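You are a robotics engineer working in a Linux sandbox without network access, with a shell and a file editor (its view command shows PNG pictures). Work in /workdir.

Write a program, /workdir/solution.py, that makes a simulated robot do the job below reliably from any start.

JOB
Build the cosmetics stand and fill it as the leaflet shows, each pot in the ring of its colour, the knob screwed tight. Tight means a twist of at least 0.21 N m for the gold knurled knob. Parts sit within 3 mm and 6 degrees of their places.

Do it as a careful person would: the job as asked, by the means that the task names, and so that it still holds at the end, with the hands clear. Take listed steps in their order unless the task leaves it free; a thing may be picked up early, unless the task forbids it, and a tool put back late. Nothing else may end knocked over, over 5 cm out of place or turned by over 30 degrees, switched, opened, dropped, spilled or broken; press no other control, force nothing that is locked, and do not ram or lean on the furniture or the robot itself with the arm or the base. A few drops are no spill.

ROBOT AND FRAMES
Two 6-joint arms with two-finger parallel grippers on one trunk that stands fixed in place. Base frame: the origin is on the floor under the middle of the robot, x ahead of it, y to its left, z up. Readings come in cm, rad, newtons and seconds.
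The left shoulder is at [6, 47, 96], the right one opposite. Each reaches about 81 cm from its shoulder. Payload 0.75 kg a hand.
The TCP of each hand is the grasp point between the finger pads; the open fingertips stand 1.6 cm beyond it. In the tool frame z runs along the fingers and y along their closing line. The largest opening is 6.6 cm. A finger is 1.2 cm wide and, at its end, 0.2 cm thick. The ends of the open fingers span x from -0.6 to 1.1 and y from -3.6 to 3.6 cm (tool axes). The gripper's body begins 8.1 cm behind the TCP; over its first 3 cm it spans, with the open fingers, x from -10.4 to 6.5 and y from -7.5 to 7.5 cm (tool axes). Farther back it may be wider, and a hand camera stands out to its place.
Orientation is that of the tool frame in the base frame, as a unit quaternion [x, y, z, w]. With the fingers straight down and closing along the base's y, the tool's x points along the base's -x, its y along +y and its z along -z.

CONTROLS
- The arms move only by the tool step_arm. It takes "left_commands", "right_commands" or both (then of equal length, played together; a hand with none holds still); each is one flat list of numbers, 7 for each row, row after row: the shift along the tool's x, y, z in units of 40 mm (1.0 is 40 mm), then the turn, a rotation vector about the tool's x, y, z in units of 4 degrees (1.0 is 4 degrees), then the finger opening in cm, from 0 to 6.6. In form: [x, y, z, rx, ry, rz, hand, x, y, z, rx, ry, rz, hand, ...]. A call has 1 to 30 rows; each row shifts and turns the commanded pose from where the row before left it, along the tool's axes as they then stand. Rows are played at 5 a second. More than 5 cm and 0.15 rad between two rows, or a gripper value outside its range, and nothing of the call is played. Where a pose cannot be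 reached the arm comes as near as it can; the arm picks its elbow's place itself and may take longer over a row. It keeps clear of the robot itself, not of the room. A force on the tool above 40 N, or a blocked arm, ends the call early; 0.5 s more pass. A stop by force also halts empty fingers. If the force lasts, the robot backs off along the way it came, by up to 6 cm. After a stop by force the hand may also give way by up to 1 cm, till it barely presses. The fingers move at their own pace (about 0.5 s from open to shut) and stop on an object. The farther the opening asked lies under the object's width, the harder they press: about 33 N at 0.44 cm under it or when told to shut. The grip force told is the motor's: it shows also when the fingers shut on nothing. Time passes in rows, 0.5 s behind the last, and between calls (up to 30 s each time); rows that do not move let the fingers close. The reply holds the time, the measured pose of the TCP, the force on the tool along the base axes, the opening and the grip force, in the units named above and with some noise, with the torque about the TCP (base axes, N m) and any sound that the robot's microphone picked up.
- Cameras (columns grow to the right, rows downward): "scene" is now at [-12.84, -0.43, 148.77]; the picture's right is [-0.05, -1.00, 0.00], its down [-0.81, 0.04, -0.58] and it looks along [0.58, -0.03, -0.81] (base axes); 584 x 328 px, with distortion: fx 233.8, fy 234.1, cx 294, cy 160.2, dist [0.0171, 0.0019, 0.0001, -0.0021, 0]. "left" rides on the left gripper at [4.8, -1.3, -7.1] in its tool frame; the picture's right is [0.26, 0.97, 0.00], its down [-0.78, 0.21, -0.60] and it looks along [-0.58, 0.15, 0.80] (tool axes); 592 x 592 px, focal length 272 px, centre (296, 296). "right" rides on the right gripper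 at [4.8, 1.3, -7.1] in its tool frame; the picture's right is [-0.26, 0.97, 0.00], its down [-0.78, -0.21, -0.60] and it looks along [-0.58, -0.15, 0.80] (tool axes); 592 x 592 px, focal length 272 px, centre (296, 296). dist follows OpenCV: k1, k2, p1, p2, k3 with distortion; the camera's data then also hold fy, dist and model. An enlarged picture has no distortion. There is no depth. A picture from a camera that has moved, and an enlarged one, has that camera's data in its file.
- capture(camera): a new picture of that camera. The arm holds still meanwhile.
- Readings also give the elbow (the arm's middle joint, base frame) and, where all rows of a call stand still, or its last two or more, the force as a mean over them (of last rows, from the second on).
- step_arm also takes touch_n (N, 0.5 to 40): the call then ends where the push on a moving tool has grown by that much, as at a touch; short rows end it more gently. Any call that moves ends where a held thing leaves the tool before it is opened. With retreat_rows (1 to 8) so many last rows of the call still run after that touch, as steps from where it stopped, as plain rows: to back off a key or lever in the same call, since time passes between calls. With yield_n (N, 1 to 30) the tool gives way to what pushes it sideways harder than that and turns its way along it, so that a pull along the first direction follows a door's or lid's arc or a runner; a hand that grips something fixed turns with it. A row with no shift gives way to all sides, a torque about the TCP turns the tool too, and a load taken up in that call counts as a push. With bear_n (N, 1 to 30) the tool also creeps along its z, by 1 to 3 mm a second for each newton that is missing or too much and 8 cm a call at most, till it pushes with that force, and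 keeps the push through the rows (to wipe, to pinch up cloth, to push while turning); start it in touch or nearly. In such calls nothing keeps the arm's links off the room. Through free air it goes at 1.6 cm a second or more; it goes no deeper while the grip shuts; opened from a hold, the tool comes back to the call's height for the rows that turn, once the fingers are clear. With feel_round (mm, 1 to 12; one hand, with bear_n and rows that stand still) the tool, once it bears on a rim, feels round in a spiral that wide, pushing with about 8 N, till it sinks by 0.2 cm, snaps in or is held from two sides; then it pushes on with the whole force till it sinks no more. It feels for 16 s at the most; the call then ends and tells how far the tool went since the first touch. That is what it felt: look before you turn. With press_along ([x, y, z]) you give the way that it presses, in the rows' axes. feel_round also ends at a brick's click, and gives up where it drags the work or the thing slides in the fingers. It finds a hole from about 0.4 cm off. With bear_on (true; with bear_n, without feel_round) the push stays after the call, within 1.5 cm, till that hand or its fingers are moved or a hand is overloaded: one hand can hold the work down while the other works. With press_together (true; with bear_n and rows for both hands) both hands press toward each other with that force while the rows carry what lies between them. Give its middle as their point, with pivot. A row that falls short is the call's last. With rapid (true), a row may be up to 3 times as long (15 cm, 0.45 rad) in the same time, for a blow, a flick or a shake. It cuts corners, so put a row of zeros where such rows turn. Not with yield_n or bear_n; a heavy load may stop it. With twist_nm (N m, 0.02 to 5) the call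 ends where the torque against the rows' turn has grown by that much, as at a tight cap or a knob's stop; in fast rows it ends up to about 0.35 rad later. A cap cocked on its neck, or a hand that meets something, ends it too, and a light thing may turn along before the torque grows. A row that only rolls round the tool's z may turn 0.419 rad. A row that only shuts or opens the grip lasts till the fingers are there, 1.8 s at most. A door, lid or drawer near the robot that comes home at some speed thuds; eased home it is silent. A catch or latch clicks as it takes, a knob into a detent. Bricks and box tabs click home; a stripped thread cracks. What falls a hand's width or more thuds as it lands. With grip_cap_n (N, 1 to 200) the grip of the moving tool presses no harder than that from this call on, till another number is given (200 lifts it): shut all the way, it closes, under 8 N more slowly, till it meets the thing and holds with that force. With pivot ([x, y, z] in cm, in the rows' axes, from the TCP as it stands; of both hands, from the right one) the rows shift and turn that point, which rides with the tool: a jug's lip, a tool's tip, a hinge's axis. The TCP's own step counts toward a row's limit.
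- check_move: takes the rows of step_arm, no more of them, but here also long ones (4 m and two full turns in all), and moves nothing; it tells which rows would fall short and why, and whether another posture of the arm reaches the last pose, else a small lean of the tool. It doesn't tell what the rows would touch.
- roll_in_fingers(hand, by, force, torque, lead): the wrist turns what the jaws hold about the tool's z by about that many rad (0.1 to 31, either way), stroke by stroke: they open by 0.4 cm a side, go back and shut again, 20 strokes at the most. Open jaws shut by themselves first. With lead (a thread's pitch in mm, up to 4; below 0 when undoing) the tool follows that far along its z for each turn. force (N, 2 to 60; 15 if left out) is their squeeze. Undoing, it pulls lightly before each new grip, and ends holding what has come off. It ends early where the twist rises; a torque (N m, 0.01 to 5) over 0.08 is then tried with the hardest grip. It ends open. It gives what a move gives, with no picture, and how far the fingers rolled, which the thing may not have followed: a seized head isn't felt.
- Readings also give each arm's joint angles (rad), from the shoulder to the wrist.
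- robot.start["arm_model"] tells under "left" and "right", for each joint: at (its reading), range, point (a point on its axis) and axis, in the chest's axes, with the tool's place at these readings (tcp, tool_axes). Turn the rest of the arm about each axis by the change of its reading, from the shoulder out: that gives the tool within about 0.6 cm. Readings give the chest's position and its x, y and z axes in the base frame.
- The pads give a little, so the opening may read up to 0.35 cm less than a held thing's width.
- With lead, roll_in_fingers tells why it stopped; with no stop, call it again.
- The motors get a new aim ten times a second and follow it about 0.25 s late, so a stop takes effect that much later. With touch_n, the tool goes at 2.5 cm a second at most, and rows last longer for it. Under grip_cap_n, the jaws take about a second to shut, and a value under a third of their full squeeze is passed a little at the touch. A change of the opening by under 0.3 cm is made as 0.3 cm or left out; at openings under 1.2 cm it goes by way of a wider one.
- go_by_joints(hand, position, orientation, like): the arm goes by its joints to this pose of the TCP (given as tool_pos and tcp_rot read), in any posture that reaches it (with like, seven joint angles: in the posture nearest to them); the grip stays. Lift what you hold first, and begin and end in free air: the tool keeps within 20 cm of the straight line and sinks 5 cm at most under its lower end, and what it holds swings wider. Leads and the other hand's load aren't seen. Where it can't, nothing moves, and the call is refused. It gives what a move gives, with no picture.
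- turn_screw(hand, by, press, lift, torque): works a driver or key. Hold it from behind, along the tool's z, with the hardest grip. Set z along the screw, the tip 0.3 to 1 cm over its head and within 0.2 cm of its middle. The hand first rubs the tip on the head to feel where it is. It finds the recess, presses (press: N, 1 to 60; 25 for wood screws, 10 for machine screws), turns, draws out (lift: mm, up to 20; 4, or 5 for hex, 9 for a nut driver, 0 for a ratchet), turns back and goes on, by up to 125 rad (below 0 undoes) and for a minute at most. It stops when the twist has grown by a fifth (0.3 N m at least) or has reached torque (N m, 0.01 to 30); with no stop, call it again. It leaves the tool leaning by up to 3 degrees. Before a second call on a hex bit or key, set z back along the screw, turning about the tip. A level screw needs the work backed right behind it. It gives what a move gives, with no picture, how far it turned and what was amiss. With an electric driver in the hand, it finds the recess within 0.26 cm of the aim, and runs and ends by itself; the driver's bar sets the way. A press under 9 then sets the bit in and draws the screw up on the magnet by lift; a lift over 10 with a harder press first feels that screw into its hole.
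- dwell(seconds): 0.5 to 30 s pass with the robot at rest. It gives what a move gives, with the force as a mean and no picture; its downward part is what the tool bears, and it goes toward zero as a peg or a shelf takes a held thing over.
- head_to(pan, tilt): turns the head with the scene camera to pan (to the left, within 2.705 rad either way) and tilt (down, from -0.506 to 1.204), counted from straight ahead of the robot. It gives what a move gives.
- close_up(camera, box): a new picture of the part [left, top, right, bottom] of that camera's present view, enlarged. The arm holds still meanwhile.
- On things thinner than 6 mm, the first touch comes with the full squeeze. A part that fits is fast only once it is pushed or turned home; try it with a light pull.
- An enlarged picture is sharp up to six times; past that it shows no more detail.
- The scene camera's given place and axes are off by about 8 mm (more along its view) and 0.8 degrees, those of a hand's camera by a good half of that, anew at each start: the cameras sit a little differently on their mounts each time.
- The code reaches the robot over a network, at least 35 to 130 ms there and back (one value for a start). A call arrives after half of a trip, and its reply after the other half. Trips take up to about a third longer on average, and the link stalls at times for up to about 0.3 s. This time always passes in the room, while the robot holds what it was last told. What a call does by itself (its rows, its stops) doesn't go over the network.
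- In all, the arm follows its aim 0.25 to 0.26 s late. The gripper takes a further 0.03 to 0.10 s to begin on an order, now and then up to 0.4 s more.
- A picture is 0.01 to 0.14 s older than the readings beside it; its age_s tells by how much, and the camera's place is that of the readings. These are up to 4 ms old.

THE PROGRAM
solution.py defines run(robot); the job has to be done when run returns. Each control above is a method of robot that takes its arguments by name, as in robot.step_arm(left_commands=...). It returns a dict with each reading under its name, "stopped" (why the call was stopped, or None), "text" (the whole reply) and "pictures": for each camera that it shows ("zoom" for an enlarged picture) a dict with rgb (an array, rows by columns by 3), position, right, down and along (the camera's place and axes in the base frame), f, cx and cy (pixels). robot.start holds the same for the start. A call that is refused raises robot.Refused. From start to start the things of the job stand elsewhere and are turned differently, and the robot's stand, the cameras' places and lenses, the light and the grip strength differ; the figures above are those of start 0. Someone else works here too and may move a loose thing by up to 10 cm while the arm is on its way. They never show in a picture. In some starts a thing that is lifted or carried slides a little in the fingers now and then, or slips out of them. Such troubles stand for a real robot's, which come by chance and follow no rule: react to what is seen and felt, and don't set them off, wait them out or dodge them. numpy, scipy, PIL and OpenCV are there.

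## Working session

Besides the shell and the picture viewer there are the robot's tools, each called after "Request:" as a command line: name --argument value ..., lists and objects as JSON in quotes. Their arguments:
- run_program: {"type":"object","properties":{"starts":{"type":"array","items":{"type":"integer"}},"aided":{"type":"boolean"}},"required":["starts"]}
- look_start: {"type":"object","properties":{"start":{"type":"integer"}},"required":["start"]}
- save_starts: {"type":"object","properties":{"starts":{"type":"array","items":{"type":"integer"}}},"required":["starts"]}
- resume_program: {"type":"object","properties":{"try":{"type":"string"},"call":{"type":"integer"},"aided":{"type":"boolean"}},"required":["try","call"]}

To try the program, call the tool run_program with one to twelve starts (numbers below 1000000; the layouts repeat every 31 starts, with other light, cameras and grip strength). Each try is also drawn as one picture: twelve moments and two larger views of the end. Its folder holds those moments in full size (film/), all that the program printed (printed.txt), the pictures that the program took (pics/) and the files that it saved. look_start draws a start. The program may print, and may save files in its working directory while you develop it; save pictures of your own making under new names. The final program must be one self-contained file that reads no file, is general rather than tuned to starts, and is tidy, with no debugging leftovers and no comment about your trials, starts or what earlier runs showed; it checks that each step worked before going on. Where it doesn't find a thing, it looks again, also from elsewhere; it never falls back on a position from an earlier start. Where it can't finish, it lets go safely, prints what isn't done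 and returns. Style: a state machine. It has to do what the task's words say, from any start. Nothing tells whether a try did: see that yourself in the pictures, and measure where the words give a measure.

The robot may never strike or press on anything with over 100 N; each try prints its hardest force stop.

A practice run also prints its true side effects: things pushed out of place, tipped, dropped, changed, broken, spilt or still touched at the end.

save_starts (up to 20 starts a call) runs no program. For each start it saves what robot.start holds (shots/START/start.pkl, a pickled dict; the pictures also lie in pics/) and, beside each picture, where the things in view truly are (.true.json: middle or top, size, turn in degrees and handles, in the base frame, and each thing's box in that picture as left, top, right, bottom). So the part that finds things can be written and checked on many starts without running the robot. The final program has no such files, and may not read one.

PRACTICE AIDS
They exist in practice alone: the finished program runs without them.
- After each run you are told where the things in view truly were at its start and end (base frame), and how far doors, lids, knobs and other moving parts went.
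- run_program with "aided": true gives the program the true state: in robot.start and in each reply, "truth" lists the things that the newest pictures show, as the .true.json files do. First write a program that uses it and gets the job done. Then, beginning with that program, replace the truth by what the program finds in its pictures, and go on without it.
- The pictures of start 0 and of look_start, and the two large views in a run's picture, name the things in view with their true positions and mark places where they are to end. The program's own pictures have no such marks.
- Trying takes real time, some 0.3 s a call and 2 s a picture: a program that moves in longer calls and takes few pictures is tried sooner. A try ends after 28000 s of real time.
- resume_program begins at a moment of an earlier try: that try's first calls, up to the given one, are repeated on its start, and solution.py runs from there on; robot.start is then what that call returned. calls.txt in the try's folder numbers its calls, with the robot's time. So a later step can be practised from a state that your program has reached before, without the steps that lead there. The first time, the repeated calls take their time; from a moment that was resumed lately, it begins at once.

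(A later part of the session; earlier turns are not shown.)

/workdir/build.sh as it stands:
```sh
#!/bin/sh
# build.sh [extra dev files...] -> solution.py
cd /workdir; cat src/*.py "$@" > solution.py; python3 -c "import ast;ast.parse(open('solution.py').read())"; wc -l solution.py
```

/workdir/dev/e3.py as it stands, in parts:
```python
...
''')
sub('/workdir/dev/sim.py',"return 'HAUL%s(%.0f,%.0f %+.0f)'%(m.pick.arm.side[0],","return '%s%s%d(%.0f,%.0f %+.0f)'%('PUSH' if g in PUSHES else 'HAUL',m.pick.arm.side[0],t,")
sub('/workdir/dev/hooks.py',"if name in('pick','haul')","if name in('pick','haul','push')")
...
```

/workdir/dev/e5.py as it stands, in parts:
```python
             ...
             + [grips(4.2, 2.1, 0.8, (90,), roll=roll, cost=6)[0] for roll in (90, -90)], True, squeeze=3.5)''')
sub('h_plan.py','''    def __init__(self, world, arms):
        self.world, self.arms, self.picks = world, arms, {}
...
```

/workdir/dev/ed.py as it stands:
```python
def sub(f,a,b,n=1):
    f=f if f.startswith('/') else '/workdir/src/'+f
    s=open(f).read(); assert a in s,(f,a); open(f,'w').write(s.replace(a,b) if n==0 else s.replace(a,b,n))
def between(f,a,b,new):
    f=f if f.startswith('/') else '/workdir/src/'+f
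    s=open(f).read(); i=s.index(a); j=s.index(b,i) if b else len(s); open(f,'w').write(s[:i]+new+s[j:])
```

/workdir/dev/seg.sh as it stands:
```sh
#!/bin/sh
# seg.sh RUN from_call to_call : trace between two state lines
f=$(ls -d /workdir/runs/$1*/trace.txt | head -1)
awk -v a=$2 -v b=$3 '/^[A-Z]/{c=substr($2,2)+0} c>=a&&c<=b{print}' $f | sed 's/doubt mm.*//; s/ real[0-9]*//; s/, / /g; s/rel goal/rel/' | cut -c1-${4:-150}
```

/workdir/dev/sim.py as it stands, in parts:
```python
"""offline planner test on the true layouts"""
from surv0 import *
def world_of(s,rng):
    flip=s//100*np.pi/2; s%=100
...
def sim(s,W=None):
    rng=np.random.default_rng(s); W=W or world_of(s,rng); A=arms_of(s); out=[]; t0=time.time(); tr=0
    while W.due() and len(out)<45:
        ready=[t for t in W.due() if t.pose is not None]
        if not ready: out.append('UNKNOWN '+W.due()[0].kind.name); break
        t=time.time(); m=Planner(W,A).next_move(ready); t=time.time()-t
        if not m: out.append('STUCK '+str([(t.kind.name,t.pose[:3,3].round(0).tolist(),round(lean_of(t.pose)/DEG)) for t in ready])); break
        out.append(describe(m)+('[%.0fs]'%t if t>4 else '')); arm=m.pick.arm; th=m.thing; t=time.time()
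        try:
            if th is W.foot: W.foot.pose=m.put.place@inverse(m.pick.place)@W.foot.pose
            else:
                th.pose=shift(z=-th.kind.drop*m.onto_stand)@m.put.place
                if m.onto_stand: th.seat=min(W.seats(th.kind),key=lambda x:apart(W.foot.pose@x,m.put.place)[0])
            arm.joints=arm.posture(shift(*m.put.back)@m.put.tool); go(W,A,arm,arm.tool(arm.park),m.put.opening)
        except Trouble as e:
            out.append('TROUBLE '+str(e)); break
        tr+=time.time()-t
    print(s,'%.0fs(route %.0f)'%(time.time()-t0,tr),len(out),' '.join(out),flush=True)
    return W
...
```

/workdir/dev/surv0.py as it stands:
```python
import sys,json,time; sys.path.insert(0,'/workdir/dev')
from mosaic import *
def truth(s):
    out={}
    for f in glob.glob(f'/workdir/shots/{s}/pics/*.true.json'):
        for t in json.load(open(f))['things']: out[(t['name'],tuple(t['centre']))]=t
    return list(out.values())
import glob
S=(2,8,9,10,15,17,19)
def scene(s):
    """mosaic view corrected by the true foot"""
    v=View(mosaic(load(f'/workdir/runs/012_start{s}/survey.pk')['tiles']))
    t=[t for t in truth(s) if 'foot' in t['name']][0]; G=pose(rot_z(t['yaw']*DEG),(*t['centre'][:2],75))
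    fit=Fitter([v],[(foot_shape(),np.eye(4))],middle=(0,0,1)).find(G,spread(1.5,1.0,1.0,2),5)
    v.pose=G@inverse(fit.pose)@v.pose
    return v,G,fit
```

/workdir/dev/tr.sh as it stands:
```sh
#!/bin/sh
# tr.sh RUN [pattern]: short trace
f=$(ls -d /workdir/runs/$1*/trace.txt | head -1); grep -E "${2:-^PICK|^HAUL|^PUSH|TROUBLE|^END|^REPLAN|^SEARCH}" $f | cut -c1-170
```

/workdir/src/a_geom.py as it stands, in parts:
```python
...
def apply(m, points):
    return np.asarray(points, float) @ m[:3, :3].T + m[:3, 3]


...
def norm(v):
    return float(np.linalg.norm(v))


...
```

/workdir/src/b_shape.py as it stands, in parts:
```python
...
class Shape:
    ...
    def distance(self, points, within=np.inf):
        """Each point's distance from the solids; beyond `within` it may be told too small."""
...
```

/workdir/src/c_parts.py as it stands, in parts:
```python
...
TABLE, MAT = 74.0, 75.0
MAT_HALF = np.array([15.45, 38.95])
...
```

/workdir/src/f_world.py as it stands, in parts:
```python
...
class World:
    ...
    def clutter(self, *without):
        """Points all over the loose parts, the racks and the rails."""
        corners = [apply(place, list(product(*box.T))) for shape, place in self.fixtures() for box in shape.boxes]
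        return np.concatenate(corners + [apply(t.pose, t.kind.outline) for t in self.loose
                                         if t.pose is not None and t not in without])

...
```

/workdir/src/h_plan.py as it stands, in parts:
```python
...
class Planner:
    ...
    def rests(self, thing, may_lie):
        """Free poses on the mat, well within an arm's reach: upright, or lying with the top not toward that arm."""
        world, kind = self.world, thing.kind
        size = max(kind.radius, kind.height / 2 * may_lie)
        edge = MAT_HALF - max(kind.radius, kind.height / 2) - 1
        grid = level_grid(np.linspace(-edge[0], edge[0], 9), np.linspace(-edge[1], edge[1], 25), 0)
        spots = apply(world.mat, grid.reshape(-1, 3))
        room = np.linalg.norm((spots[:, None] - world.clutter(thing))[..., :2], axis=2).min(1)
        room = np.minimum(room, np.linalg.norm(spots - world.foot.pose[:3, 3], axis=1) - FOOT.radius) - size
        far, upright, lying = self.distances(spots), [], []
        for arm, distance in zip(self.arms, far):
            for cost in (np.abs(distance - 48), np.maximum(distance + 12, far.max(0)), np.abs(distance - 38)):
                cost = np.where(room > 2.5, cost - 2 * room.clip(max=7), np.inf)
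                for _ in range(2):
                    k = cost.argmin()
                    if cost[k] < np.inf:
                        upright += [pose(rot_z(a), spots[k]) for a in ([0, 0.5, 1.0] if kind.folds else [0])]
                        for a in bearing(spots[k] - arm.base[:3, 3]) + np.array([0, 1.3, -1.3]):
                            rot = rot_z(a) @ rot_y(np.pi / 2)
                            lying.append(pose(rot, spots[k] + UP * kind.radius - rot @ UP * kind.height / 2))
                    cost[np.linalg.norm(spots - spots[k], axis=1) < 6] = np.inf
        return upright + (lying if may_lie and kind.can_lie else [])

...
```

```bash
cd /workdir/dev && python3 - <<'E'
from ed import *
sub('h_plan.py','''        spots = apply(world.mat, grid.reshape(-1, 3))
        room = np.linalg.norm((spots[:, None] - world.clutter(thing))[..., :2], axis=2).min(1)
''','''        if size < 2.2:
            grid = np.r_[grid, grid[:1] * (0, 1, 0) + (-MAT_HALF[0] - 3.3, 0, TABLE - MAT)]
        spots = apply(world.mat, grid.reshape(-1, 3))
        room = np.linalg.norm((spots[:, None] - world.clutter(thing))[..., :2], axis=2).min(1)
        room = np.minimum(room, world.PLATFORM.distance(spots) - 3)
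''')
sub('h_plan.py','Free poses on the mat, well','Free poses on the mat or before it, well')
sub('/workdir/dev/sim.py',"print(s,'%.0fs(route %.0f)'%(time.time()-t0,tr),len(out),' '.join(out),flush=True)","print(s,'%.0fs'%(time.time()-t0),len(out),' '.join(out if os.environ.get('V') else [o for o in out if o[:5] in('STUCK','TROUB','UNKNO')]),flush=True)")
sub('/workdir/dev/sim.py',"from surv0 import *","from surv0 import *\nimport os")
E
V=1 python3 sim.py 13 | cut -c300-; cd .. && ./build.sh dev/hooks.py; free -m
```

```text
dis:l20/4.1 was:l20/3.5 PUSHl40(43,-15 +0) ASIDE-kno:l0/0.8 kno:r0/0.4
2624 solution.py
               total        used        free      shared  buff/cache   available
Mem:            3984         384        3452          13         384        3600
Swap:              0           0           0
```

Request:
run_program --starts '[33,34,35,40,41,46]'

```text
start 33: the program ran to its end; ended at 1551 s after 1109 calls; force stops 0; side effects: none; picture: runs/038_start33/film.png
truly, at the start (base frame, cm): cream stand foot middle [51.2, 2.1, 85.3], turned 2.0 degrees; grooved cream column middle [27.5, 29.4, 77.5], turned 82.0 degrees; small green pot middle [26.3, -29.6, 76.0], turned -93.0 degrees; pink divider middle [55.0, -9.2, 78.0], turned 0.0 degrees; red lipstick middle [59.1, -31.0, 78.6], turned -153.0 degrees; small blue pot middle [43.0, -28.9, 77.1], turned -54.0 degrees; pink divider middle [55.0, -13.2, 78.0], turned 0.0 degrees; red lipstick middle [43.7, -40.6, 77.6], turned 52.0 degrees; small yellow pot middle [28.9, -1.5, 76.6], turned -176.0 degrees; pink divider middle [55.0, -17.2, 78.0], turned 0.0 degrees; red lipstick middle [54.3, -37.2, 75.0], turned 178.0 degrees; small purple pot middle [44.9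, -22.0, 77.1], turned -55.0 degrees; pink divider middle [55.0, -21.2, 78.0], turned 0.0 degrees; red lipstick middle [35.0, -24.4, 78.6], turned 148.0 degrees; cream lipstick tray middle [56.9, 41.3, 76.3], turned 105.0 degrees; gold spacer middle [40.0, 18.2, 78.3], turned 146.0 degrees
truly, at the end (base frame, cm): cream stand foot middle [37.2, 9.0, 85.3], turned -154.0 degrees; small green pot middle [35.4, 3.6, 78.1], turned 131.0 degrees; pink divider middle [35.0, 13.7, 79.0], turned -63.0 degrees; red lipstick middle [32.6, 10.9, 87.1], turned -127.0 degrees; pink divider middle [42.0, 11.2, 79.0], turned -154.0 degrees; pink divider middle [39.5, 4.0, 79.0], turned 117.0 degrees; red lipstick middle [39.1, 13.7, 87.1], turned 7.0 degrees; small purple pot middle [31.9, 10.8, 78.1], turned -40.0 degrees; pink divider middle [32.5, 6.8, 79.0], turned 27.0 degrees; red lipstick middle [35.4, 4.3, 87.1], turned -49.0 degrees; cream lipstick tray middle [37.2, 9.0, 84.3], turned 113.0 degrees; pink top dish middle [37.2, 9.0, 93.0], turned -9.0 degrees; gold knurled knob middle [37.2, 9.0, 95.5], turned 7.0 degrees
pick: the dish is not well in the hand
done

start 34: the program ran to its end; ended at 1404 s after 1046 calls; force stops 0; side effects: none; picture: runs/038_start34/film.png
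truly, at the start (base frame, cm): cream stand foot middle [38.0, 5.8, 85.3], turned -90.0 degrees; grooved cream column middle [23.8, 4.8, 78.5], turned 49.0 degrees; small green pot middle [47.8, -28.8, 77.1], turned -162.0 degrees; pink divider middle [45.0, -9.2, 78.0], turned 0.0 degrees; red lipstick middle [27.5, -37.1, 77.6], turned 8.0 degrees; small blue pot middle [39.6, -37.2, 76.1], turned -156.0 degrees; pink divider middle [45.0, -13.2, 78.0], turned 0.0 degrees; red lipstick middle [33.0, -38.1, 77.6], turned 129.0 degrees; small yellow pot middle [51.5, 5.3, 77.1], turned 155.0 degrees; pink divider middle [45.0, -17.2, 78.0], turned 0.0 degrees; red lipstick middle [49.8, -39.7, 77.6], turned -65.0 degrees; small purple pot middle [22.4, -19.6, 77.1], turned -135.0 degrees; pink divider middle [45.0, -21.2, 78.0], turned 0.0 degrees; red lipstick middle [34.1, -20.6, 78.6], turned 32.0 degrees; cream lipstick tray middle [48.8, 41.3, 76.3], turned -67.0 degrees; gold spacer middle [40.2, 19.6, 78.3], turned -124.0 degrees
truly, at the end (base frame, cm): cream stand foot middle [34.7, 7.0, 85.3], turned -2.0 degrees; pink divider middle [35.0, 12.1, 79.0], turned -92.0 degrees; small blue pot middle [30.9, 11.1, 78.1], turned -38.0 degrees; red lipstick middle [31.3, 10.7, 87.1], turned -69.0 degrees; small yellow pot middle [30.6, 3.1, 78.1], turned -162.0 degrees; pink divider middle [34.5, 1.8, 79.0], turned 88.0 degrees; pink divider middle [29.5, 7.2, 79.0], turned -2.0 degrees; red lipstick middle [31.0, 3.6, 87.1], turned 148.0 degrees; cream lipstick tray middle [34.7, 7.0, 84.3], turned -2.0 degrees; pink top dish middle [34.7, 6.9, 93.0], turned -58.0 degrees; gold knurled knob middle [34.7, 7.0, 95.5], turned 6.0 degrees
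line_up: the stand is not where it was
pick: the dish is not well in the hand
screw: the hand has left the knob's middle
done

start 35: the program ran to its end; ended at 1907 s after 1401 calls; force stops 0; side effects: none; picture: runs/038_start35/film.png
truly, at the start (base frame, cm): cream stand foot middle [48.0, 5.8, 85.3], turned -90.0 degrees; grooved cream column middle [56.9, 25.5, 78.5], turned 42.0 degrees; small green pot middle [42.2, -38.3, 76.1], turned -105.0 degrees; pink divider middle [55.0, -9.2, 78.0], turned 0.0 degrees; red lipstick middle [58.8, -30.1, 78.6], turned -18.0 degrees; small blue pot middle [32.1, -34.9, 76.6], turned -149.0 degrees; pink divider middle [55.0, -13.2, 78.0], turned 0.0 degrees; red lipstick middle [51.8, -31.7, 78.6], turned 171.0 degrees; small yellow pot middle [45.9, -9.3, 77.1], turned 84.0 degrees; pink divider middle [55.0, -17.2, 78.0], turned 0.0 degrees; red lipstick middle [49.1, -36.4, 77.6], turned -16.0 degrees; small purple pot middle [57.4, -37.3, 76.1], turned -94.0 degrees; pink divider middle [55.0, -21.2, 78.0], turned 0.0 degrees; red lipstick middle [27.4, -27.9, 75.0], turned -90.0 degrees; cream lipstick tray middle [54.7, 39.9, 76.3], turned 115.0 degrees; gold spacer middle [29.7, 10.5, 77.3], turned 167.0 degrees
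truly, at the end (base frame, cm): cream stand foot middle [38.4, -10.9, 85.3], turned 3.0 degrees; pink divider middle [38.1, -5.6, 79.0], turned -88.0 degrees; red lipstick middle [42.0, -14.4, 87.1], turned 28.0 degrees; small blue pot middle [34.2, -7.1, 78.1], turned -165.0 degrees; red lipstick middle [34.8, -7.4, 87.1], turned -172.0 degrees; small yellow pot middle [34.7, -15.1, 78.1], turned 102.0 degrees; pink divider middle [33.3, -11.2, 79.0], turned 3.0 degrees; red lipstick middle [35.0, -14.5, 87.1], turned -103.0 degrees; small purple pot middle [42.6, -14.7, 78.1], turned 62.0 degrees; pink divider middle [38.8, -16.0, 79.0], turned 93.0 degrees; cream lipstick tray middle [38.4, -10.9, 84.3], turned 91.0 degrees; gold spacer middle [38.5, -10.9, 88.9], turned -178.0 degrees; pink top dish middle [38.4, -10.9, 93.0], turned 29.0 degrees; gold knurled knob middle [38.4, -10.9, 95.7], turned 17.0 degrees
insert: the tray does not go in
screw: the knob is not to be seen on the post
screw: the knob is not to be seen on the post
screw: the knob is not to be seen on the post
screw: the knob is not to be seen on the post
screw: the knob is not to be seen on the post
screw: the knob is not to be seen on the post
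screw: the knob is not to be seen on the post
screw: the knob is not to be seen on the post
screw: the knob is not to be seen on the post
screw: the knob is not to be seen on the post
screw: the knob is not to be seen on the post
not done: 1 x knob

start 40: the program ran to its end; ended at 1349 s after 951 calls; force stops 0; side effects: none; picture: runs/038_start40/film.png
truly, at the start (base frame, cm): cream stand foot middle [44.0, 12.3, 85.3], turned -90.0 degrees; grooved cream column middle [28.8, 28.3, 78.5], turned -139.0 degrees; small green pot middle [38.3, -18.0, 77.1], turned 36.0 degrees; pink divider middle [51.1, -2.7, 78.0], turned 0.0 degrees; red lipstick middle [27.8, -15.5, 78.6], turned 85.0 degrees; small blue pot middle [32.5, -32.5, 76.1], turned -159.0 degrees; pink divider middle [51.1, -6.7, 78.0], turned 0.0 degrees; red lipstick middle [27.7, -30.5, 75.0], turned 177.0 degrees; small yellow pot middle [27.8, 20.3, 77.1], turned 73.0 degrees; pink divider middle [51.1, -10.7, 78.0], turned 0.0 degrees; red lipstick middle [50.9, -31.6, 77.6], turned -26.0 degrees; small purple pot middle [41.7, -10.7, 77.1], turned -154.0 degrees; pink divider middle [51.1, -14.7, 78.0], turned 0.0 degrees; red lipstick middle [22.8, -23.1, 75.0], turned -88.0 degrees; cream lipstick tray middle [51.1, 45.7, 76.3], turned -155.0 degrees; gold spacer middle [28.1, 9.4, 78.3], turned -80.0 degrees
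truly, at the end (base frame, cm): cream stand foot middle [33.8, 8.4, 85.3], turned 110.0 degrees; small green pot middle [28.7, 10.8, 78.1], turned 146.0 degrees; pink divider middle [39.0, 10.2, 79.0], turned -160.0 degrees; red lipstick middle [35.9, 12.9, 87.1], turned 104.0 degrees; small blue pot middle [31.4, 3.2, 78.1], turned 56.0 degrees; pink divider middle [29.0, 6.6, 79.0], turned 19.0 degrees; pink divider middle [32.0, 13.2, 79.0], turned -71.0 degrees; red lipstick middle [31.7, 3.9, 87.1], turned 108.0 degrees; pink divider middle [35.6, 3.6, 79.0], turned 109.0 degrees; red lipstick middle [29.3, 10.4, 87.1], turned 135.0 degrees; cream lipstick tray middle [33.8, 8.4, 84.3], turned 110.0 degrees; pink top dish middle [33.8, 8.4, 93.0], turned 123.0 degrees; gold knurled knob middle [33.8, 8.4, 95.5], turned 101.0 degrees
done

start 41: the program ran to its end; ended at 1678 s after 1121 calls; force stops 3, the hardest at 40 N; side effects: none; picture: runs/038_start41/film.png
truly, at the start (base frame, cm): cream stand foot middle [58.0, 5.8, 85.3], turned -90.0 degrees; grooved cream column middle [37.0, 8.8, 77.5], turned 29.0 degrees; small green pot middle [46.7, -37.6, 76.0], turned -178.0 degrees; pink divider middle [65.0, -9.2, 78.0], turned 0.0 degrees; red lipstick middle [53.7, -40.1, 77.6], turned -112.0 degrees; small blue pot middle [70.0, -38.9, 76.1], turned 58.0 degrees; pink divider middle [65.0, -13.2, 78.0], turned 0.0 degrees; red lipstick middle [62.6, -33.0, 78.6], turned 75.0 degrees; small yellow pot middle [39.0, 1.6, 76.1], turned -5.0 degrees; pink divider middle [65.0, -17.2, 78.0], turned 0.0 degrees; red lipstick middle [60.7, -28.7, 78.6], turned -45.0 degrees; small purple pot middle [54.9, -36.6, 76.0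], turned -2.0 degrees; pink divider middle [65.0, -21.2, 78.0], turned 0.0 degrees; red lipstick middle [45.3, -25.0, 78.6], turned 102.0 degrees; cream lipstick tray middle [72.8, 38.8, 76.2], turned -5.0 degrees; gold spacer middle [42.5, 15.8, 78.3], turned -177.0 degrees
truly, at the end (base frame, cm): cream stand foot middle [51.6, -3.0, 85.3], turned -77.0 degrees; grooved cream column middle [51.6, -3.0, 79.5], turned 16.0 degrees; small green pot middle [56.4, -6.0, 78.1], turned -81.0 degrees; pink divider middle [52.8, -8.0, 79.0], turned 102.0 degrees; red lipstick middle [53.7, -40.1, 77.6], turned -112.0 degrees; small blue pot middle [54.6, 1.9, 78.1], turned -121.0 degrees; pink divider middle [46.6, -4.2, 79.0], turned 13.0 degrees; red lipstick middle [62.6, -33.0, 78.6], turned 75.0 degrees; small yellow pot middle [46.8, 0.0, 78.1], turned 23.0 degrees; pink divider middle [56.6, -1.8, 79.0], turned -168.0 degrees; red lipstick middle [60.7, -28.7, 78.6], turned -45.0 degrees; small purple pot middle [48.5, -7.9, 78.1], turned 132.0 degrees; pink divider middle [50.9, -7.8, 79.0], turned 105.0 degrees; red lipstick middle [45.3, -25.0, 78.6], turned 102.0 degrees; cream lipstick tray middle [72.9, 38.8, 76.2], turned -5.0 degrees; gold spacer middle [42.5, 15.8, 78.3], turned -177.0 degrees
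haul: the left arm stopped: stopped in row 5 (left hand): the force on the tool passed its limit at 40 N (the readings are from after the stop); the commanded pose is now the measured one
haul: the left arm stopped: stopped in row 3 (left hand): the force on the tool passed its limit at 40 N (the readings are from after the stop); the commanded pose is now the measured one
haul: the right arm stopped: stopped in row 4 (right hand): the force on the tool passed its limit at 40 N (the readings are from after the stop); the commanded pose is now the measured one
insert: the divider does not go in
insert: the divider does not go in
release: the divider is not in its place
pick: the hand does not get to the divider
pick: the hand does not get to the divider
choose: there is no way to move the divider
choose: there is no way to move the divider
choose: there is no way to move the divider
pick: the divider is not where it was
choose: there is no way to move the divider
pick: the divider is not where it was
choose: there is no way to move the divider
choose: there is no way to move the divider
choose: there is no way to move the divider
choose: there is no way to move the divider
choose: there is no way to move the divider
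choose: there is no way to move the divider
choose: there is no way to move the divider
not done: 1 x divider, 1 x tray, 4 x lipstick, 1 x spacer, 1 x dish, 1 x washer, 1 x knob

start 46: the program ran to its end; ended at 1504 s after 1080 calls; force stops 0; side effects: none; picture: runs/038_start46/film.png
truly, at the start (base frame, cm): cream stand foot middle [37.6, 7.8, 85.3], turned 84.0 degrees; grooved cream column middle [23.7, 7.1, 77.5], turned -11.0 degrees; small green pot middle [35.1, -23.8, 77.1], turned -42.0 degrees; pink divider middle [49.5, -8.5, 78.0], turned -1.0 degrees; red lipstick middle [42.0, -30.8, 78.6], turned -105.0 degrees; small blue pot middle [21.0, -16.4, 76.0], turned 97.0 degrees; pink divider middle [49.4, -12.5, 78.0], turned -1.0 degrees; red lipstick middle [41.6, -17.8, 78.6], turned -83.0 degrees; small yellow pot middle [35.3, -8.1, 77.1], turned 53.0 degrees; pink divider middle [49.3, -16.5, 78.0], turned -1.0 degrees; red lipstick middle [25.7, -29.8, 78.6], turned -109.0 degrees; small purple pot middle [29.3, -36.9, 76.1], turned -149.0 degrees; pink divider middle [49.3, -20.5, 78.0], turned -1.0 degrees; red lipstick middle [53.1, -25.6, 78.6], turned 157.0 degrees; cream lipstick tray middle [50.0, 38.1, 76.3], turned 103.0 degrees; gold spacer middle [54.9, 18.8, 78.3], turned 74.0 degrees
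truly, at the end (base frame, cm): cream stand foot middle [32.5, 7.3, 85.3], turned 173.0 degrees; small green pot middle [28.1, 3.8, 78.1], turned -136.0 degrees; pink divider middle [33.2, 12.4, 79.0], turned -96.0 degrees; red lipstick middle [29.4, 11.3, 87.1], turned -105.0 degrees; pink divider middle [31.9, 2.2, 79.0], turned 84.0 degrees; small purple pot middle [29.0, 11.8, 78.1], turned -49.0 degrees; pink divider middle [27.4, 8.0, 79.0], turned -5.0 degrees; red lipstick middle [28.7, 4.2, 87.1], turned 167.0 degrees; cream lipstick tray middle [32.5, 7.4, 84.3], turned -96.0 degrees; pink top dish middle [32.6, 7.3, 93.0], turned 29.0 degrees; gold knurled knob middle [32.5, 7.3, 95.5], turned 35.0 degrees
done
```

```bash
cd /workdir; dev/tr.sh 038_start35 '^SCREW|^TIGHT|TROUBLE|^PICK.*knob|^END' | head -30; echo; dev/tr.sh 038_start41 | head -50
```

```text
  TROUBLE the tray does not go in
PICK c1091 t1465 real2324 ASIDE knob l42 cost 3.4 from [62.2, 1.8, 75.0] lean 0
PICK c1119 t1506 real2372 knob r0 cost 1.0 from [28.8, 3.6, 74.1] lean 0
SCREW c1143 t1542 real2418 
  TROUBLE the knob is not to be seen on the post
PICK c1160 t1565 real2457 knob r0 cost 0.2 from [39.6, -13.0, 95.0] lean 0
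SCREW c1168 t1578 real2469 
  TROUBLE the knob is not to be seen on the post
PICK c1185 t1600 real2503 knob r0 cost 0.2 from [39.6, -13.1, 94.9] lean 0
SCREW c1192 t1612 real2515 
  TROUBLE the knob is not to be seen on the post
PICK c1208 t1633 real2542 knob r0 cost 0.2 from [39.6, -13.1, 94.7] lean 0
SCREW c1216 t1646 real2555 
  TROUBLE the knob is not to be seen on the post
PICK c1232 t1666 real2582 knob r0 cost 0.2 from [39.6, -13.1, 94.7] lean 0
SCREW c1240 t1679 real2594 
  TROUBLE the knob is not to be seen on the post
PICK c1256 t1699 real2619 knob r0 cost 0.2 from [39.6, -13.1, 94.6] lean 0
SCREW c1266 t1715 real2634 
  TROUBLE the knob is not to be seen on the post
PICK c1282 t1735 real2661 knob r0 cost 0.1 from [39.6, -13.1, 94.7] lean 0
SCREW c1289 t1748 real2673 
  TROUBLE the knob is not to be seen on the post
PICK c1305 t1768 real2700 knob r0 cost 0.1 from [39.6, -13.2, 94.6] lean 0
SCREW c1312 t1781 real2711 
  TROUBLE the knob is not to be seen on the post
PICK c1328 t1801 real2736 knob r0 cost 0.1 from [39.6, -13.3, 94.5] lean 0
SCREW c1336 t1815 real2749 
  TROUBLE the knob is not to be seen on the post
PICK c1352 t1835 real2773 knob r0 cost 0.1 from [39.6, -13.3, 94.4] lean 0

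HAUL c70 t101 real109 HAUL l45 to (55,-0) +0
PICK c96 t138 real152 column l65 cost 3.3 from [37.4, 7.2, 74.0] lean 0
PICK c153 t212 real248 yellow pot l30 cost 1.1 from [39.9, -0.1, 74.4] lean 11
PICK c156 t217 real254 yellow pot l30 cost 0.3 from [39.4, -0.0, 74.0] lean 0
PICK c194 t263 real310 ASIDE knob l30 cost 2.3 from [42.8, -5.5, 75.0] lean 0
HAUL c221 t301 real356 HAUL l45 to (48,-2) +0
  TROUBLE the left arm stopped: stopped in row 5 (left hand): the force on the tool passed its limit at 40 N (the readings are from after the stop); the commanded pose is
HAUL c246 t332 real400 HAUL l58 to (48,-2) +0
  TROUBLE the left arm stopped: stopped in row 3 (left hand): the force on the tool passed its limit at 40 N (the readings are from after the stop); the commanded pose is
HAUL c271 t371 real457 HAUL r45 to (48,-2) +0
  TROUBLE the right arm stopped: stopped in row 4 (right hand): the force on the tool passed its limit at 40 N (the readings are from after the stop); the commanded pose 
HAUL c297 t407 real505 HAUL r45 to (48,-2) +0
PICK c325 t449 real553 green pot r55 cost 5.4 from [46.6, -37.3, 76.0] lean 90
REPLAN c355 t509 real660 
REPLAN c389 t589 real797 
PICK c406 t614 real832 green pot r42 cost 3.4 from [39.2, -18.2, 76.1] lean 90
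PICK c448 t677 real907 purple pot r55 cost 5.9 from [55.1, -36.3, 76.0] lean 90
HAUL c482 t728 real971 HAUL l45 to (49,-1) -90
PICK c506 t768 real1020 blue pot r30 cost 2.1 from [70.2, -40.9, 74.0] lean 0
REPLAN c538 t817 real1092 
PICK c562 t850 real1147 divider r40 cost 1.6 from [65.2, -19.1, 75.0] lean 0
  TROUBLE the divider does not go in
REPLAN c661 t982 real1464 
PICK c704 t1040 real1572 divider r40 cost 1.6 from [65.2, -23.1, 75.0] lean 0
  TROUBLE the divider does not go in
REPLAN c781 t1147 real1813 
  TROUBLE the divider is not in its place
HAUL c812 t1191 real1916 HAUL r45 to (51,-4) +90
PICK c839 t1237 real1980 divider r40 cost 1.9 from [65.2, -15.1, 75.0] lean 0
  TROUBLE the hand does not get to the divider
PICK c858 t1264 real2025 divider r40 cost 2.3 from [65.3, -11.0, 75.0] lean 0
  TROUBLE the hand does not get to the divider
PICK c877 t1288 real2047 divider r32 cost 2.4 from [65.4, -15.0, 75.0] lean 0
PICK c924 t1360 real2190 divider r40 cost 4.6 from [65.4, -11.0, 75.0] lean 0
SEARCH c968 t1432 real2319 
  TROUBLE there is no way to move the divider
SEARCH c979 t1452 real2347 
  TROUBLE there is no way to move the divider
SEARCH c990 t1470 real2375 
  TROUBLE there is no way to move the divider
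SEARCH c1001 t1487 real2400 
PICK c1003 t1491 real2404 divider l50 cost 4.6 from [76.6, 19.9, 74.0] lean 0
  TROUBLE the divider is not where it was
SEARCH c1017 t1505 real2419 
  TROUBLE there is no way to move the divider
SEARCH c1028 t1522 real2443 
PICK c1030 t1525 real2447 divider l60 cost 5.5 from [74.4, 18.8, 74.6] lean 9
  TROUBLE the divider is not where it was
SEARCH c1044 t1538 real2461 
  TROUBLE there is no way to move the divider
```

```bash
cd /workdir && dev/seg.sh 038_start35 1119 1200 | head -50; dev/seg.sh 038_start41 221 325 200 | grep -v "settle"
```

```text
CHOOSE c1119 t1506 
PICK c1119 t1506 knob r0 cost 1.0 from [28.8 3.6 74.1] lean 0
   fit337 knob m0.70 n308 moved [-0.06 -0.05 -0.03] [0.1 -0.0 0.0] 
   settle False rounds 4 miss [-0.11 -0.01 -0.3] [-0.3 0.2 -0.4]
   glide c1126 [-0.07 -0.1 -2.9] got [-0.01 -0.01 -2.89] F [0.0 1.0 3.0] w 4.58 
   glide c1127 [-0.06 -0.09 -0.61] got [-0.02 -0.01 -0.5] F [-0.0 1.0 4.0] w 4.58 
   glide c1128 [-0.05 -0.08 -0.41] got [-0.03 -0.02 -0.36] F [1.0 4.0 3.0] w 4.58 
   grip 0.0 -> 2.88 33.4 tool moved [0.0 -0.02 -0.1]
   glide c1130 [0.0 0.0 4.6] got [-0.39 -0.78 2.33] F [3.0 5.0 -8.0] w 2.88 rel [7.61 17.52 -18.08] [-0.4 2.9 -0.0]
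   glide c1131 [0.0 0.0 2.27] got [-0.14 0.01 2.08] F [2.0 3.0 -8.0] w 2.88 rel [7.54 17.66 -16.0] [-0.5 3.1 0.0]
CARRY c1131 t1527 
LINE_UP c1132 t1530 
   fit338 knob m0.67 n492 moved [0.1 0.02 0.11] [0.4 -0.5 0.0] 
   fit339 foot m0.72 n1299 moved [0.05 -0.15 -0.01] [-0.0 -0.0 0.2] 
   settle True rounds 4 miss [0.01 0.03 0.03] [0.1 -0.0 0.1]
   fit340 knob m0.66 n492 moved [-0.0 -0.0 0.0] [-0.0 0.1 0.0] 
   fit341 foot m0.80 n1193 moved [-0.04 0.03 -0.04] [-0.0 0.0 0.0] 
INSERT c1140 t1538 
   glide c1141 [0.0 0.0 -1.37] got [0.12 0.2 -1.23] F [2.0 2.0 4.0] w 2.88 rel [0.15 0.06 0.89] [0.1 -0.1 0.0]
   fit342 knob m0.68 n492 moved [-0.0 -0.0 0.0] [-0.0 0.0 0.0] 
   fit343 foot m0.82 n1335 moved [0.0 -0.02 0.01] [-0.0 0.0 -0.2] 
SCREW c1143 t1542 
   roll c1144 t1546 2.7 {'twist_nm': 0.2 'bear_n': 4} True q 2.72 twist 0.08 F [-2.0 -2.0 3.0] h 0.71 
   glide c1145 [0.0 0.0 0.5] got [-0.04 -0.03 0.01] F [-9.0 -10.0 -8.0] w 2.88 rel [-0.09 -0.18 0.72] [-1.0 -0.9 0.0]
   grip 5.0 -> 4.98 0.0 tool moved [-0.11 -0.1 0.15]
   roll c1147 t1552 -2.7 {} True q -2.66 twist -0.02 F [-7.0 -7.0 -2.0] h  
   fit344 foot m0.81 n1402 moved [-0.03 0.0 0.03] [-0.0 -0.1 -1.8] 
   fit345 knob m0.30 n479 moved [-0.01 0.07 -0.11] [0.0 0.0 0.0] 
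  TROUBLE the knob is not to be seen on the post
RECOVER c1149 t1552 
   grip 4.6 -> 4.58 0.2 tool moved [0.06 0.09 -0.09]
   glide c1153 [0.07 -0.07 3.84] got [-0.07 -0.07 3.49] F [-6.0 -8.0 -5.0] w 4.58 
SURVEY c1153 t1558 
CHOOSE c1160 t1565 
PICK c1160 t1565 knob r0 cost 0.2 from [39.6 -13.0 95.0] lean 0
   fit346 knob m0.70 n307 moved [-0.01 0.11 -0.03] [-0.3 0.0 0.0] 
   settle True rounds 2 miss [-0.04 0.03 -0.03] [0.0 0.2 -0.2]
   glide c1165 [-0.0 -0.03 -2.63] got [0.05 0.07 -2.61] F [1.0 1.0 5.0] w 4.58 
   glide c1166 [-0.05 -0.1 -0.62] got [-0.01 -0.03 -0.71] F [1.0 2.0 4.0] w 4.58 
   glide c1167 [-0.04 -0.06 -0.21] got [-0.08 -0.09 -0.42] F [2.0 4.0 4.0] w 4.58 
   grip 0.0 -> 2.76 32.9 tool moved [-0.02 0.01 -0.01]
SCREW c1168 t1578 
   roll c1169 t1580 2.7 {'twist_nm': 0.2 'bear_n': 4} True q 2.72 twist -0.05 F [7.0 9.0 12.0] h 0.63 
   glide c1170 [0.0 0.0 0.5] got [-0.03 -0.07 0.0] F [-4.0 -2.0 1.0] w 2.76 rel [-0.13 -0.09 0.63] [-0.1 -0.7 0.0]
   grip 5.0 -> 4.96 0.0 tool moved [-0.1 -0.25 -0.01]
   roll c1172 t1586 -2.7 {} True q -2.66 twist 0.02 F [-0.0 1.0 2.0] h  
   fit347 foot m0.81 n1397 moved [-0.02 -0.1 0.03] [0.0 -0.0 -0.3] 
   fit348 knob m0.42 n494 moved [-0.01 0.12 -0.06] [0.0 0.0 0.0] 
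  TROUBLE the knob is not to be seen on the post
RECOVER c1174 t1586 
CHOOSE c221 t301 
HAUL c221 t301 HAUL l45 to (48,-2) +0
   fit033 foot m0.89 n622 moved [0.03 -0.0 0.0] [0.1 0.0 -0.0] 
   glide c226 [1.23 -1.2 -1.91] got [1.17 -1.08 -2.04] F [-12.0 11.0 0.0] w 2.38 
   glide c227 [0.36 -0.41 -0.29] got [0.49 -0.49 -0.22] F [-14.0 13.0 -2.0] w 2.38 
   glide c228 [0.02 -0.07 -0.28] got [0.02 0.02 -0.28] F [-11.0 11.0 0.0] w 2.38 
   grip 0.0 -> 0.8 32.9 tool moved [-0.02 -0.06 -0.05]
   glide c230 [0.0 0.0 4.0] got [0.01 -0.04 1.91] F [-7.0 7.0 -9.0] w 0.8 
   glide c231 [0.0 0.0 2.09] got [0.16 -0.13 1.99] F [-11.0 10.0 -10.0] w 0.8 
   steer c232 miss [6.22 0.92 -3.34] [-0.3 5.1 -0.3] dq [-0.027 -0.002 0.09 0.041 -0.038 -0.06] F [-15.0 14.0 -8.0]
  TROUBLE the left arm stopped: stopped in row 5 (left hand): the force on the tool passed its limit at 40 N (the readings are from after the stop); the commanded pose is now the measured one
RECOVER c232 t319 
   glide c235 [0.0 0.0 -0.59] got [0.08 -0.09 0.08] F [-1.0 2.0 -1.0] w 0.8 
   glide c236 [0.0 0.0 -0.4] got [0.02 -0.02 -0.26] F [1.0 -0.0 1.0] w 0.8 
   glide c237 [0.0 0.0 -0.4] got [-0.01 0.0 -0.36] F [2.0 -2.0 1.0] w 0.8 
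   grip 2.4000000000000004 -> 2.4 0.0 tool moved [-0.01 0.02 -0.07]
   glide c239 [-3.53 3.46 5.65] got [-3.22 3.12 4.7] F [13.0 -12.0 -1.0] w 2.4 
SURVEY c239 t328 
CHOOSE c246 t332 
HAUL c246 t332 HAUL l58 to (48,-2) +0
   fit034 foot m0.93 n86 moved [0.01 -0.05 -0.0] [0.0 -0.0 0.0] 
   glide c251 [0.92 -1.96 -1.33] got [0.92 -2.08 -1.16] F [-11.0 9.0 2.0] w 2.4 
   glide c252 [0.24 -0.32 -0.49] got [0.22 -0.22 -0.57] F [-10.0 8.0 3.0] w 2.4 
   glide c253 [0.13 -0.33 -0.08] got [0.14 -0.37 -0.03] F [-12.0 9.0 2.0] w 2.4 
   grip 0.0 -> 0.78 33.3 tool moved [0.09 -0.07 0.01]
   glide c255 [0.0 0.0 4.0] got [-0.18 0.06 0.33] F [3.0 -2.0 -14.0] w 0.78 
   glide c256 [0.0 0.0 3.67] got [0.13 -0.21 1.57] F [16.0 -12.0 -19.0] w 0.78 
   glide c257 [0.0 0.0 2.11] got [0.12 -0.16 1.36] F [22.0 -18.0 -21.0] w 0.78 
   steer c258 miss [6.52 0.67 -0.19] [1.5 5.6 -1.0] dq [-0.0 -0.002 0.006 0.005 0.003 0.002] F [-7.0 5.0 -3.0]
  TROUBLE the left arm stopped: stopped in row 3 (left hand): the force on the tool passed its limit at 40 N (the readings are from after the stop); the commanded pose is now the measured one
RECOVER c258 t358 
   glide c261 [0.0 0.0 -3.08] got [-0.03 0.0 -2.75] F [2.0 -2.0 0.0] w 0.78 
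   glide c262 [0.0 0.0 -0.4] got [0.09 -0.04 -0.07] F [1.0 -1.0 2.0] w 0.78 
   grip 2.4000000000000004 -> 2.38 0.0 tool moved [-0.1 -0.06 -0.0]
   glide c264 [-2.72 5.28 4.41] got [-2.44 5.03 3.08] F [13.0 -11.0 -3.0] w 2.38 
SURVEY c264 t368 
CHOOSE c271 t371 
HAUL c271 t371 HAUL r45 to (48,-2) +0
   fit035 foot m0.82 n515 moved [0.07 0.04 -0.01] [-0.1 0.1 -0.2] 
   glide c276 [1.24 1.41 -1.9] got [1.19 1.4 -2.0] F [-11.0 -11.0 -1.0] w 2.4 
   glide c277 [0.34 0.31 -0.32] got [0.35 0.41 -0.22] F [-13.0 -12.0 -2.0] w 2.4 
   glide c278 [0.14 0.06 -0.31] got [0.07 0.09 -0.29] F [-13.0 -12.0 -1.0] w 2.4 
   grip 0.0 -> 0.8 33.2 tool moved [0.06 -0.01 -0.0]
   glide c280 [0.0 0.0 4.0] got [-0.11 -0.15 1.5] F [-6.0 -6.0 -10.0] w 0.8 
   glide c281 [0.0 0.0 2.5] got [0.11 0.08 1.93] F [-1.0 -1.0 -11.0] w 0.8 
   steer c282 miss [5.36 0.23 -2.71] [0.5 4.8 0.1] dq [0.011 -0.006 0.088 -0.023 -0.052 0.029] F [-13.0 -12.0 -7.0]
  TROUBLE the right arm stopped: stopped in row 4 (right hand): the force on the tool passed its limit at 40 N (the readings are from after the stop); the commanded pose is now the measured one
RECOVER c282 t394 
   glide c285 [0.0 0.0 -0.77] got [0.16 0.2 0.16] F [2.0 2.0 0.0] w 0.8 
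   glide c286 [0.0 0.0 -0.4] got [0.01 0.04 -0.37] F [2.0 1.0 0.0] w 0.8 
   glide c287 [0.0 0.0 -0.4] got [0.03 0.02 -0.39] F [2.0 1.0 2.0] w 0.8 
   glide c288 [0.0 0.0 -0.4] got [0.09 -0.04 -0.07] F [-6.0 -6.0 -2.0] w 0.8 
   grip 2.4000000000000004 -> 2.4 0.1 tool moved [0.01 -0.01 0.0]
   glide c290 [-3.46 -3.54 5.65] got [-3.52 -3.42 4.32] F [13.0 13.0 1.0] w 2.4 
SURVEY c290 t404 
CHOOSE c297 t407 
HAUL c297 t407 HAUL r45 to (48,-2) +0
   fit036 foot m0.88 n211 moved [0.08 0.02 -0.0] [-0.1 0.0 -0.1] 
   glide c302 [1.22 1.32 -1.74] got [1.28 1.53 -1.54] F [-12.0 -11.0 -2.0] w 2.4 
   glide c303 [0.24 0.09 -0.63] got [0.1 0.09 -0.65] F [-12.0 -10.0 -1.0] w 2.4 
   glide c304 [0.29 0.15 -0.19] got [0.22 0.24 -0.12] F [-13.0 -11.0 -1.0] w 2.4 
   grip 0.0 -> 0.7 32.7 tool moved [0.1 -0.09 -0.02]
   glide c306 [0.0 0.0 4.0] got [-0.14 -0.26 1.14] F [-2.0 -3.0 -12.0] w 0.7 
   glide c307 [0.0 0.0 2.86] got [0.08 -0.04 1.93] F [4.0 5.0 -12.0] w 0.7 
   glide c308 [0.0 0.0 0.93] got [0.06 -0.07 1.03] F [3.0 4.0 -11.0] w 0.7 
   steer c309 miss [0.41 0.05 0.85] [0.1 -0.7 0.0] dq [0.078 -0.177 0.301 -0.087 -0.196 0.121] F [15.0 16.0 -4.0]
   glide c310 [0.0 0.0 -4.97] got [-0.35 0.09 -2.77] F [1.0 1.0 -0.0] w 0.7 
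   glide c311 [0.0 0.0 -0.4] got [0.05 0.05 -0.31] F [2.0 -0.0 0.0] w 0.7 
   glide c312 [0.0 0.0 -0.4] got [-0.02 0.0 -0.43] F [1.0 2.0 0.0] w 0.7 
   glide c313 [0.0 0.0 -0.4] got [0.03 0.02 -0.32] F [2.0 1.0 1.0] w 0.7 
   glide c314 [0.0 0.0 -0.4] got [0.04 0.05 -0.45] F [2.0 0.0 0.0] w 0.7 
   glide c315 [0.0 0.0 -0.4] got [-0.01 0.11 -0.1] F [3.0 2.0 2.0] w 0.7 
   grip 2.4000000000000004 -> 2.4 0.0 tool moved [0.05 0.11 0.12]
   glide c317 [-3.52 -3.48 5.65] got [-3.5 -3.65 4.58] F [10.0 10.0 -1.0] w 2.4 
   fit037 foot m0.83 n346 moved [0.12 0.16 -0.02] [-0.1 0.2 0.1] 
SURVEY c318 t445 
CHOOSE c325 t449 
PICK c325 t449 green pot r55 cost 5.4 from [46.6 -37.3 76.0] lean 90
   fit038 green pot m0.83 n347 moved [0.14 0.06 -0.04] [-0.3 -0.0 -0.0] 
   glide c331 [0.03 0.11 -2.62] got [-0.11 0.36 -2.65] F [-3.0 -0.0 4.0] w 5.6 
   glide c332 [0.14 -0.25 -0.58] got [-0.15 0.01 -0.61] F [-9.0 0.0 4.0] w 5.6 
   glide c333 [0.29 -0.26 -0.27] got [0.26 -0.23 -0.32] F [-10.0 1.0 5.0] w 5.6 
   grip 0.0 -> 3.92 4.0 tool moved [0.19 -0.05 -0.02]
   glide c335 [0.0 0.0 4.6] got [-0.16 -0.33 3.62] F [8.0 -0.0 -8.0] w 3.92 rel [-32.7 7.18 3.54] [0.4 -89.8 0.0]
   glide c336 [0.0 0.0 0.98] got [0.01 -0.04 1.02] F [11.0 0.0 -8.0] w 3.92 rel [-32.7 7.33 4.56] [0.1 -89.8 -0.0]
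```

```bash
cd /workdir && python3 dev/vf.py 038_start35 345 348 346 z && python3 -c "
import cv2;print(cv2.imread('v/a.png').shape)"
```

```text
(592, 1776, 3)
```

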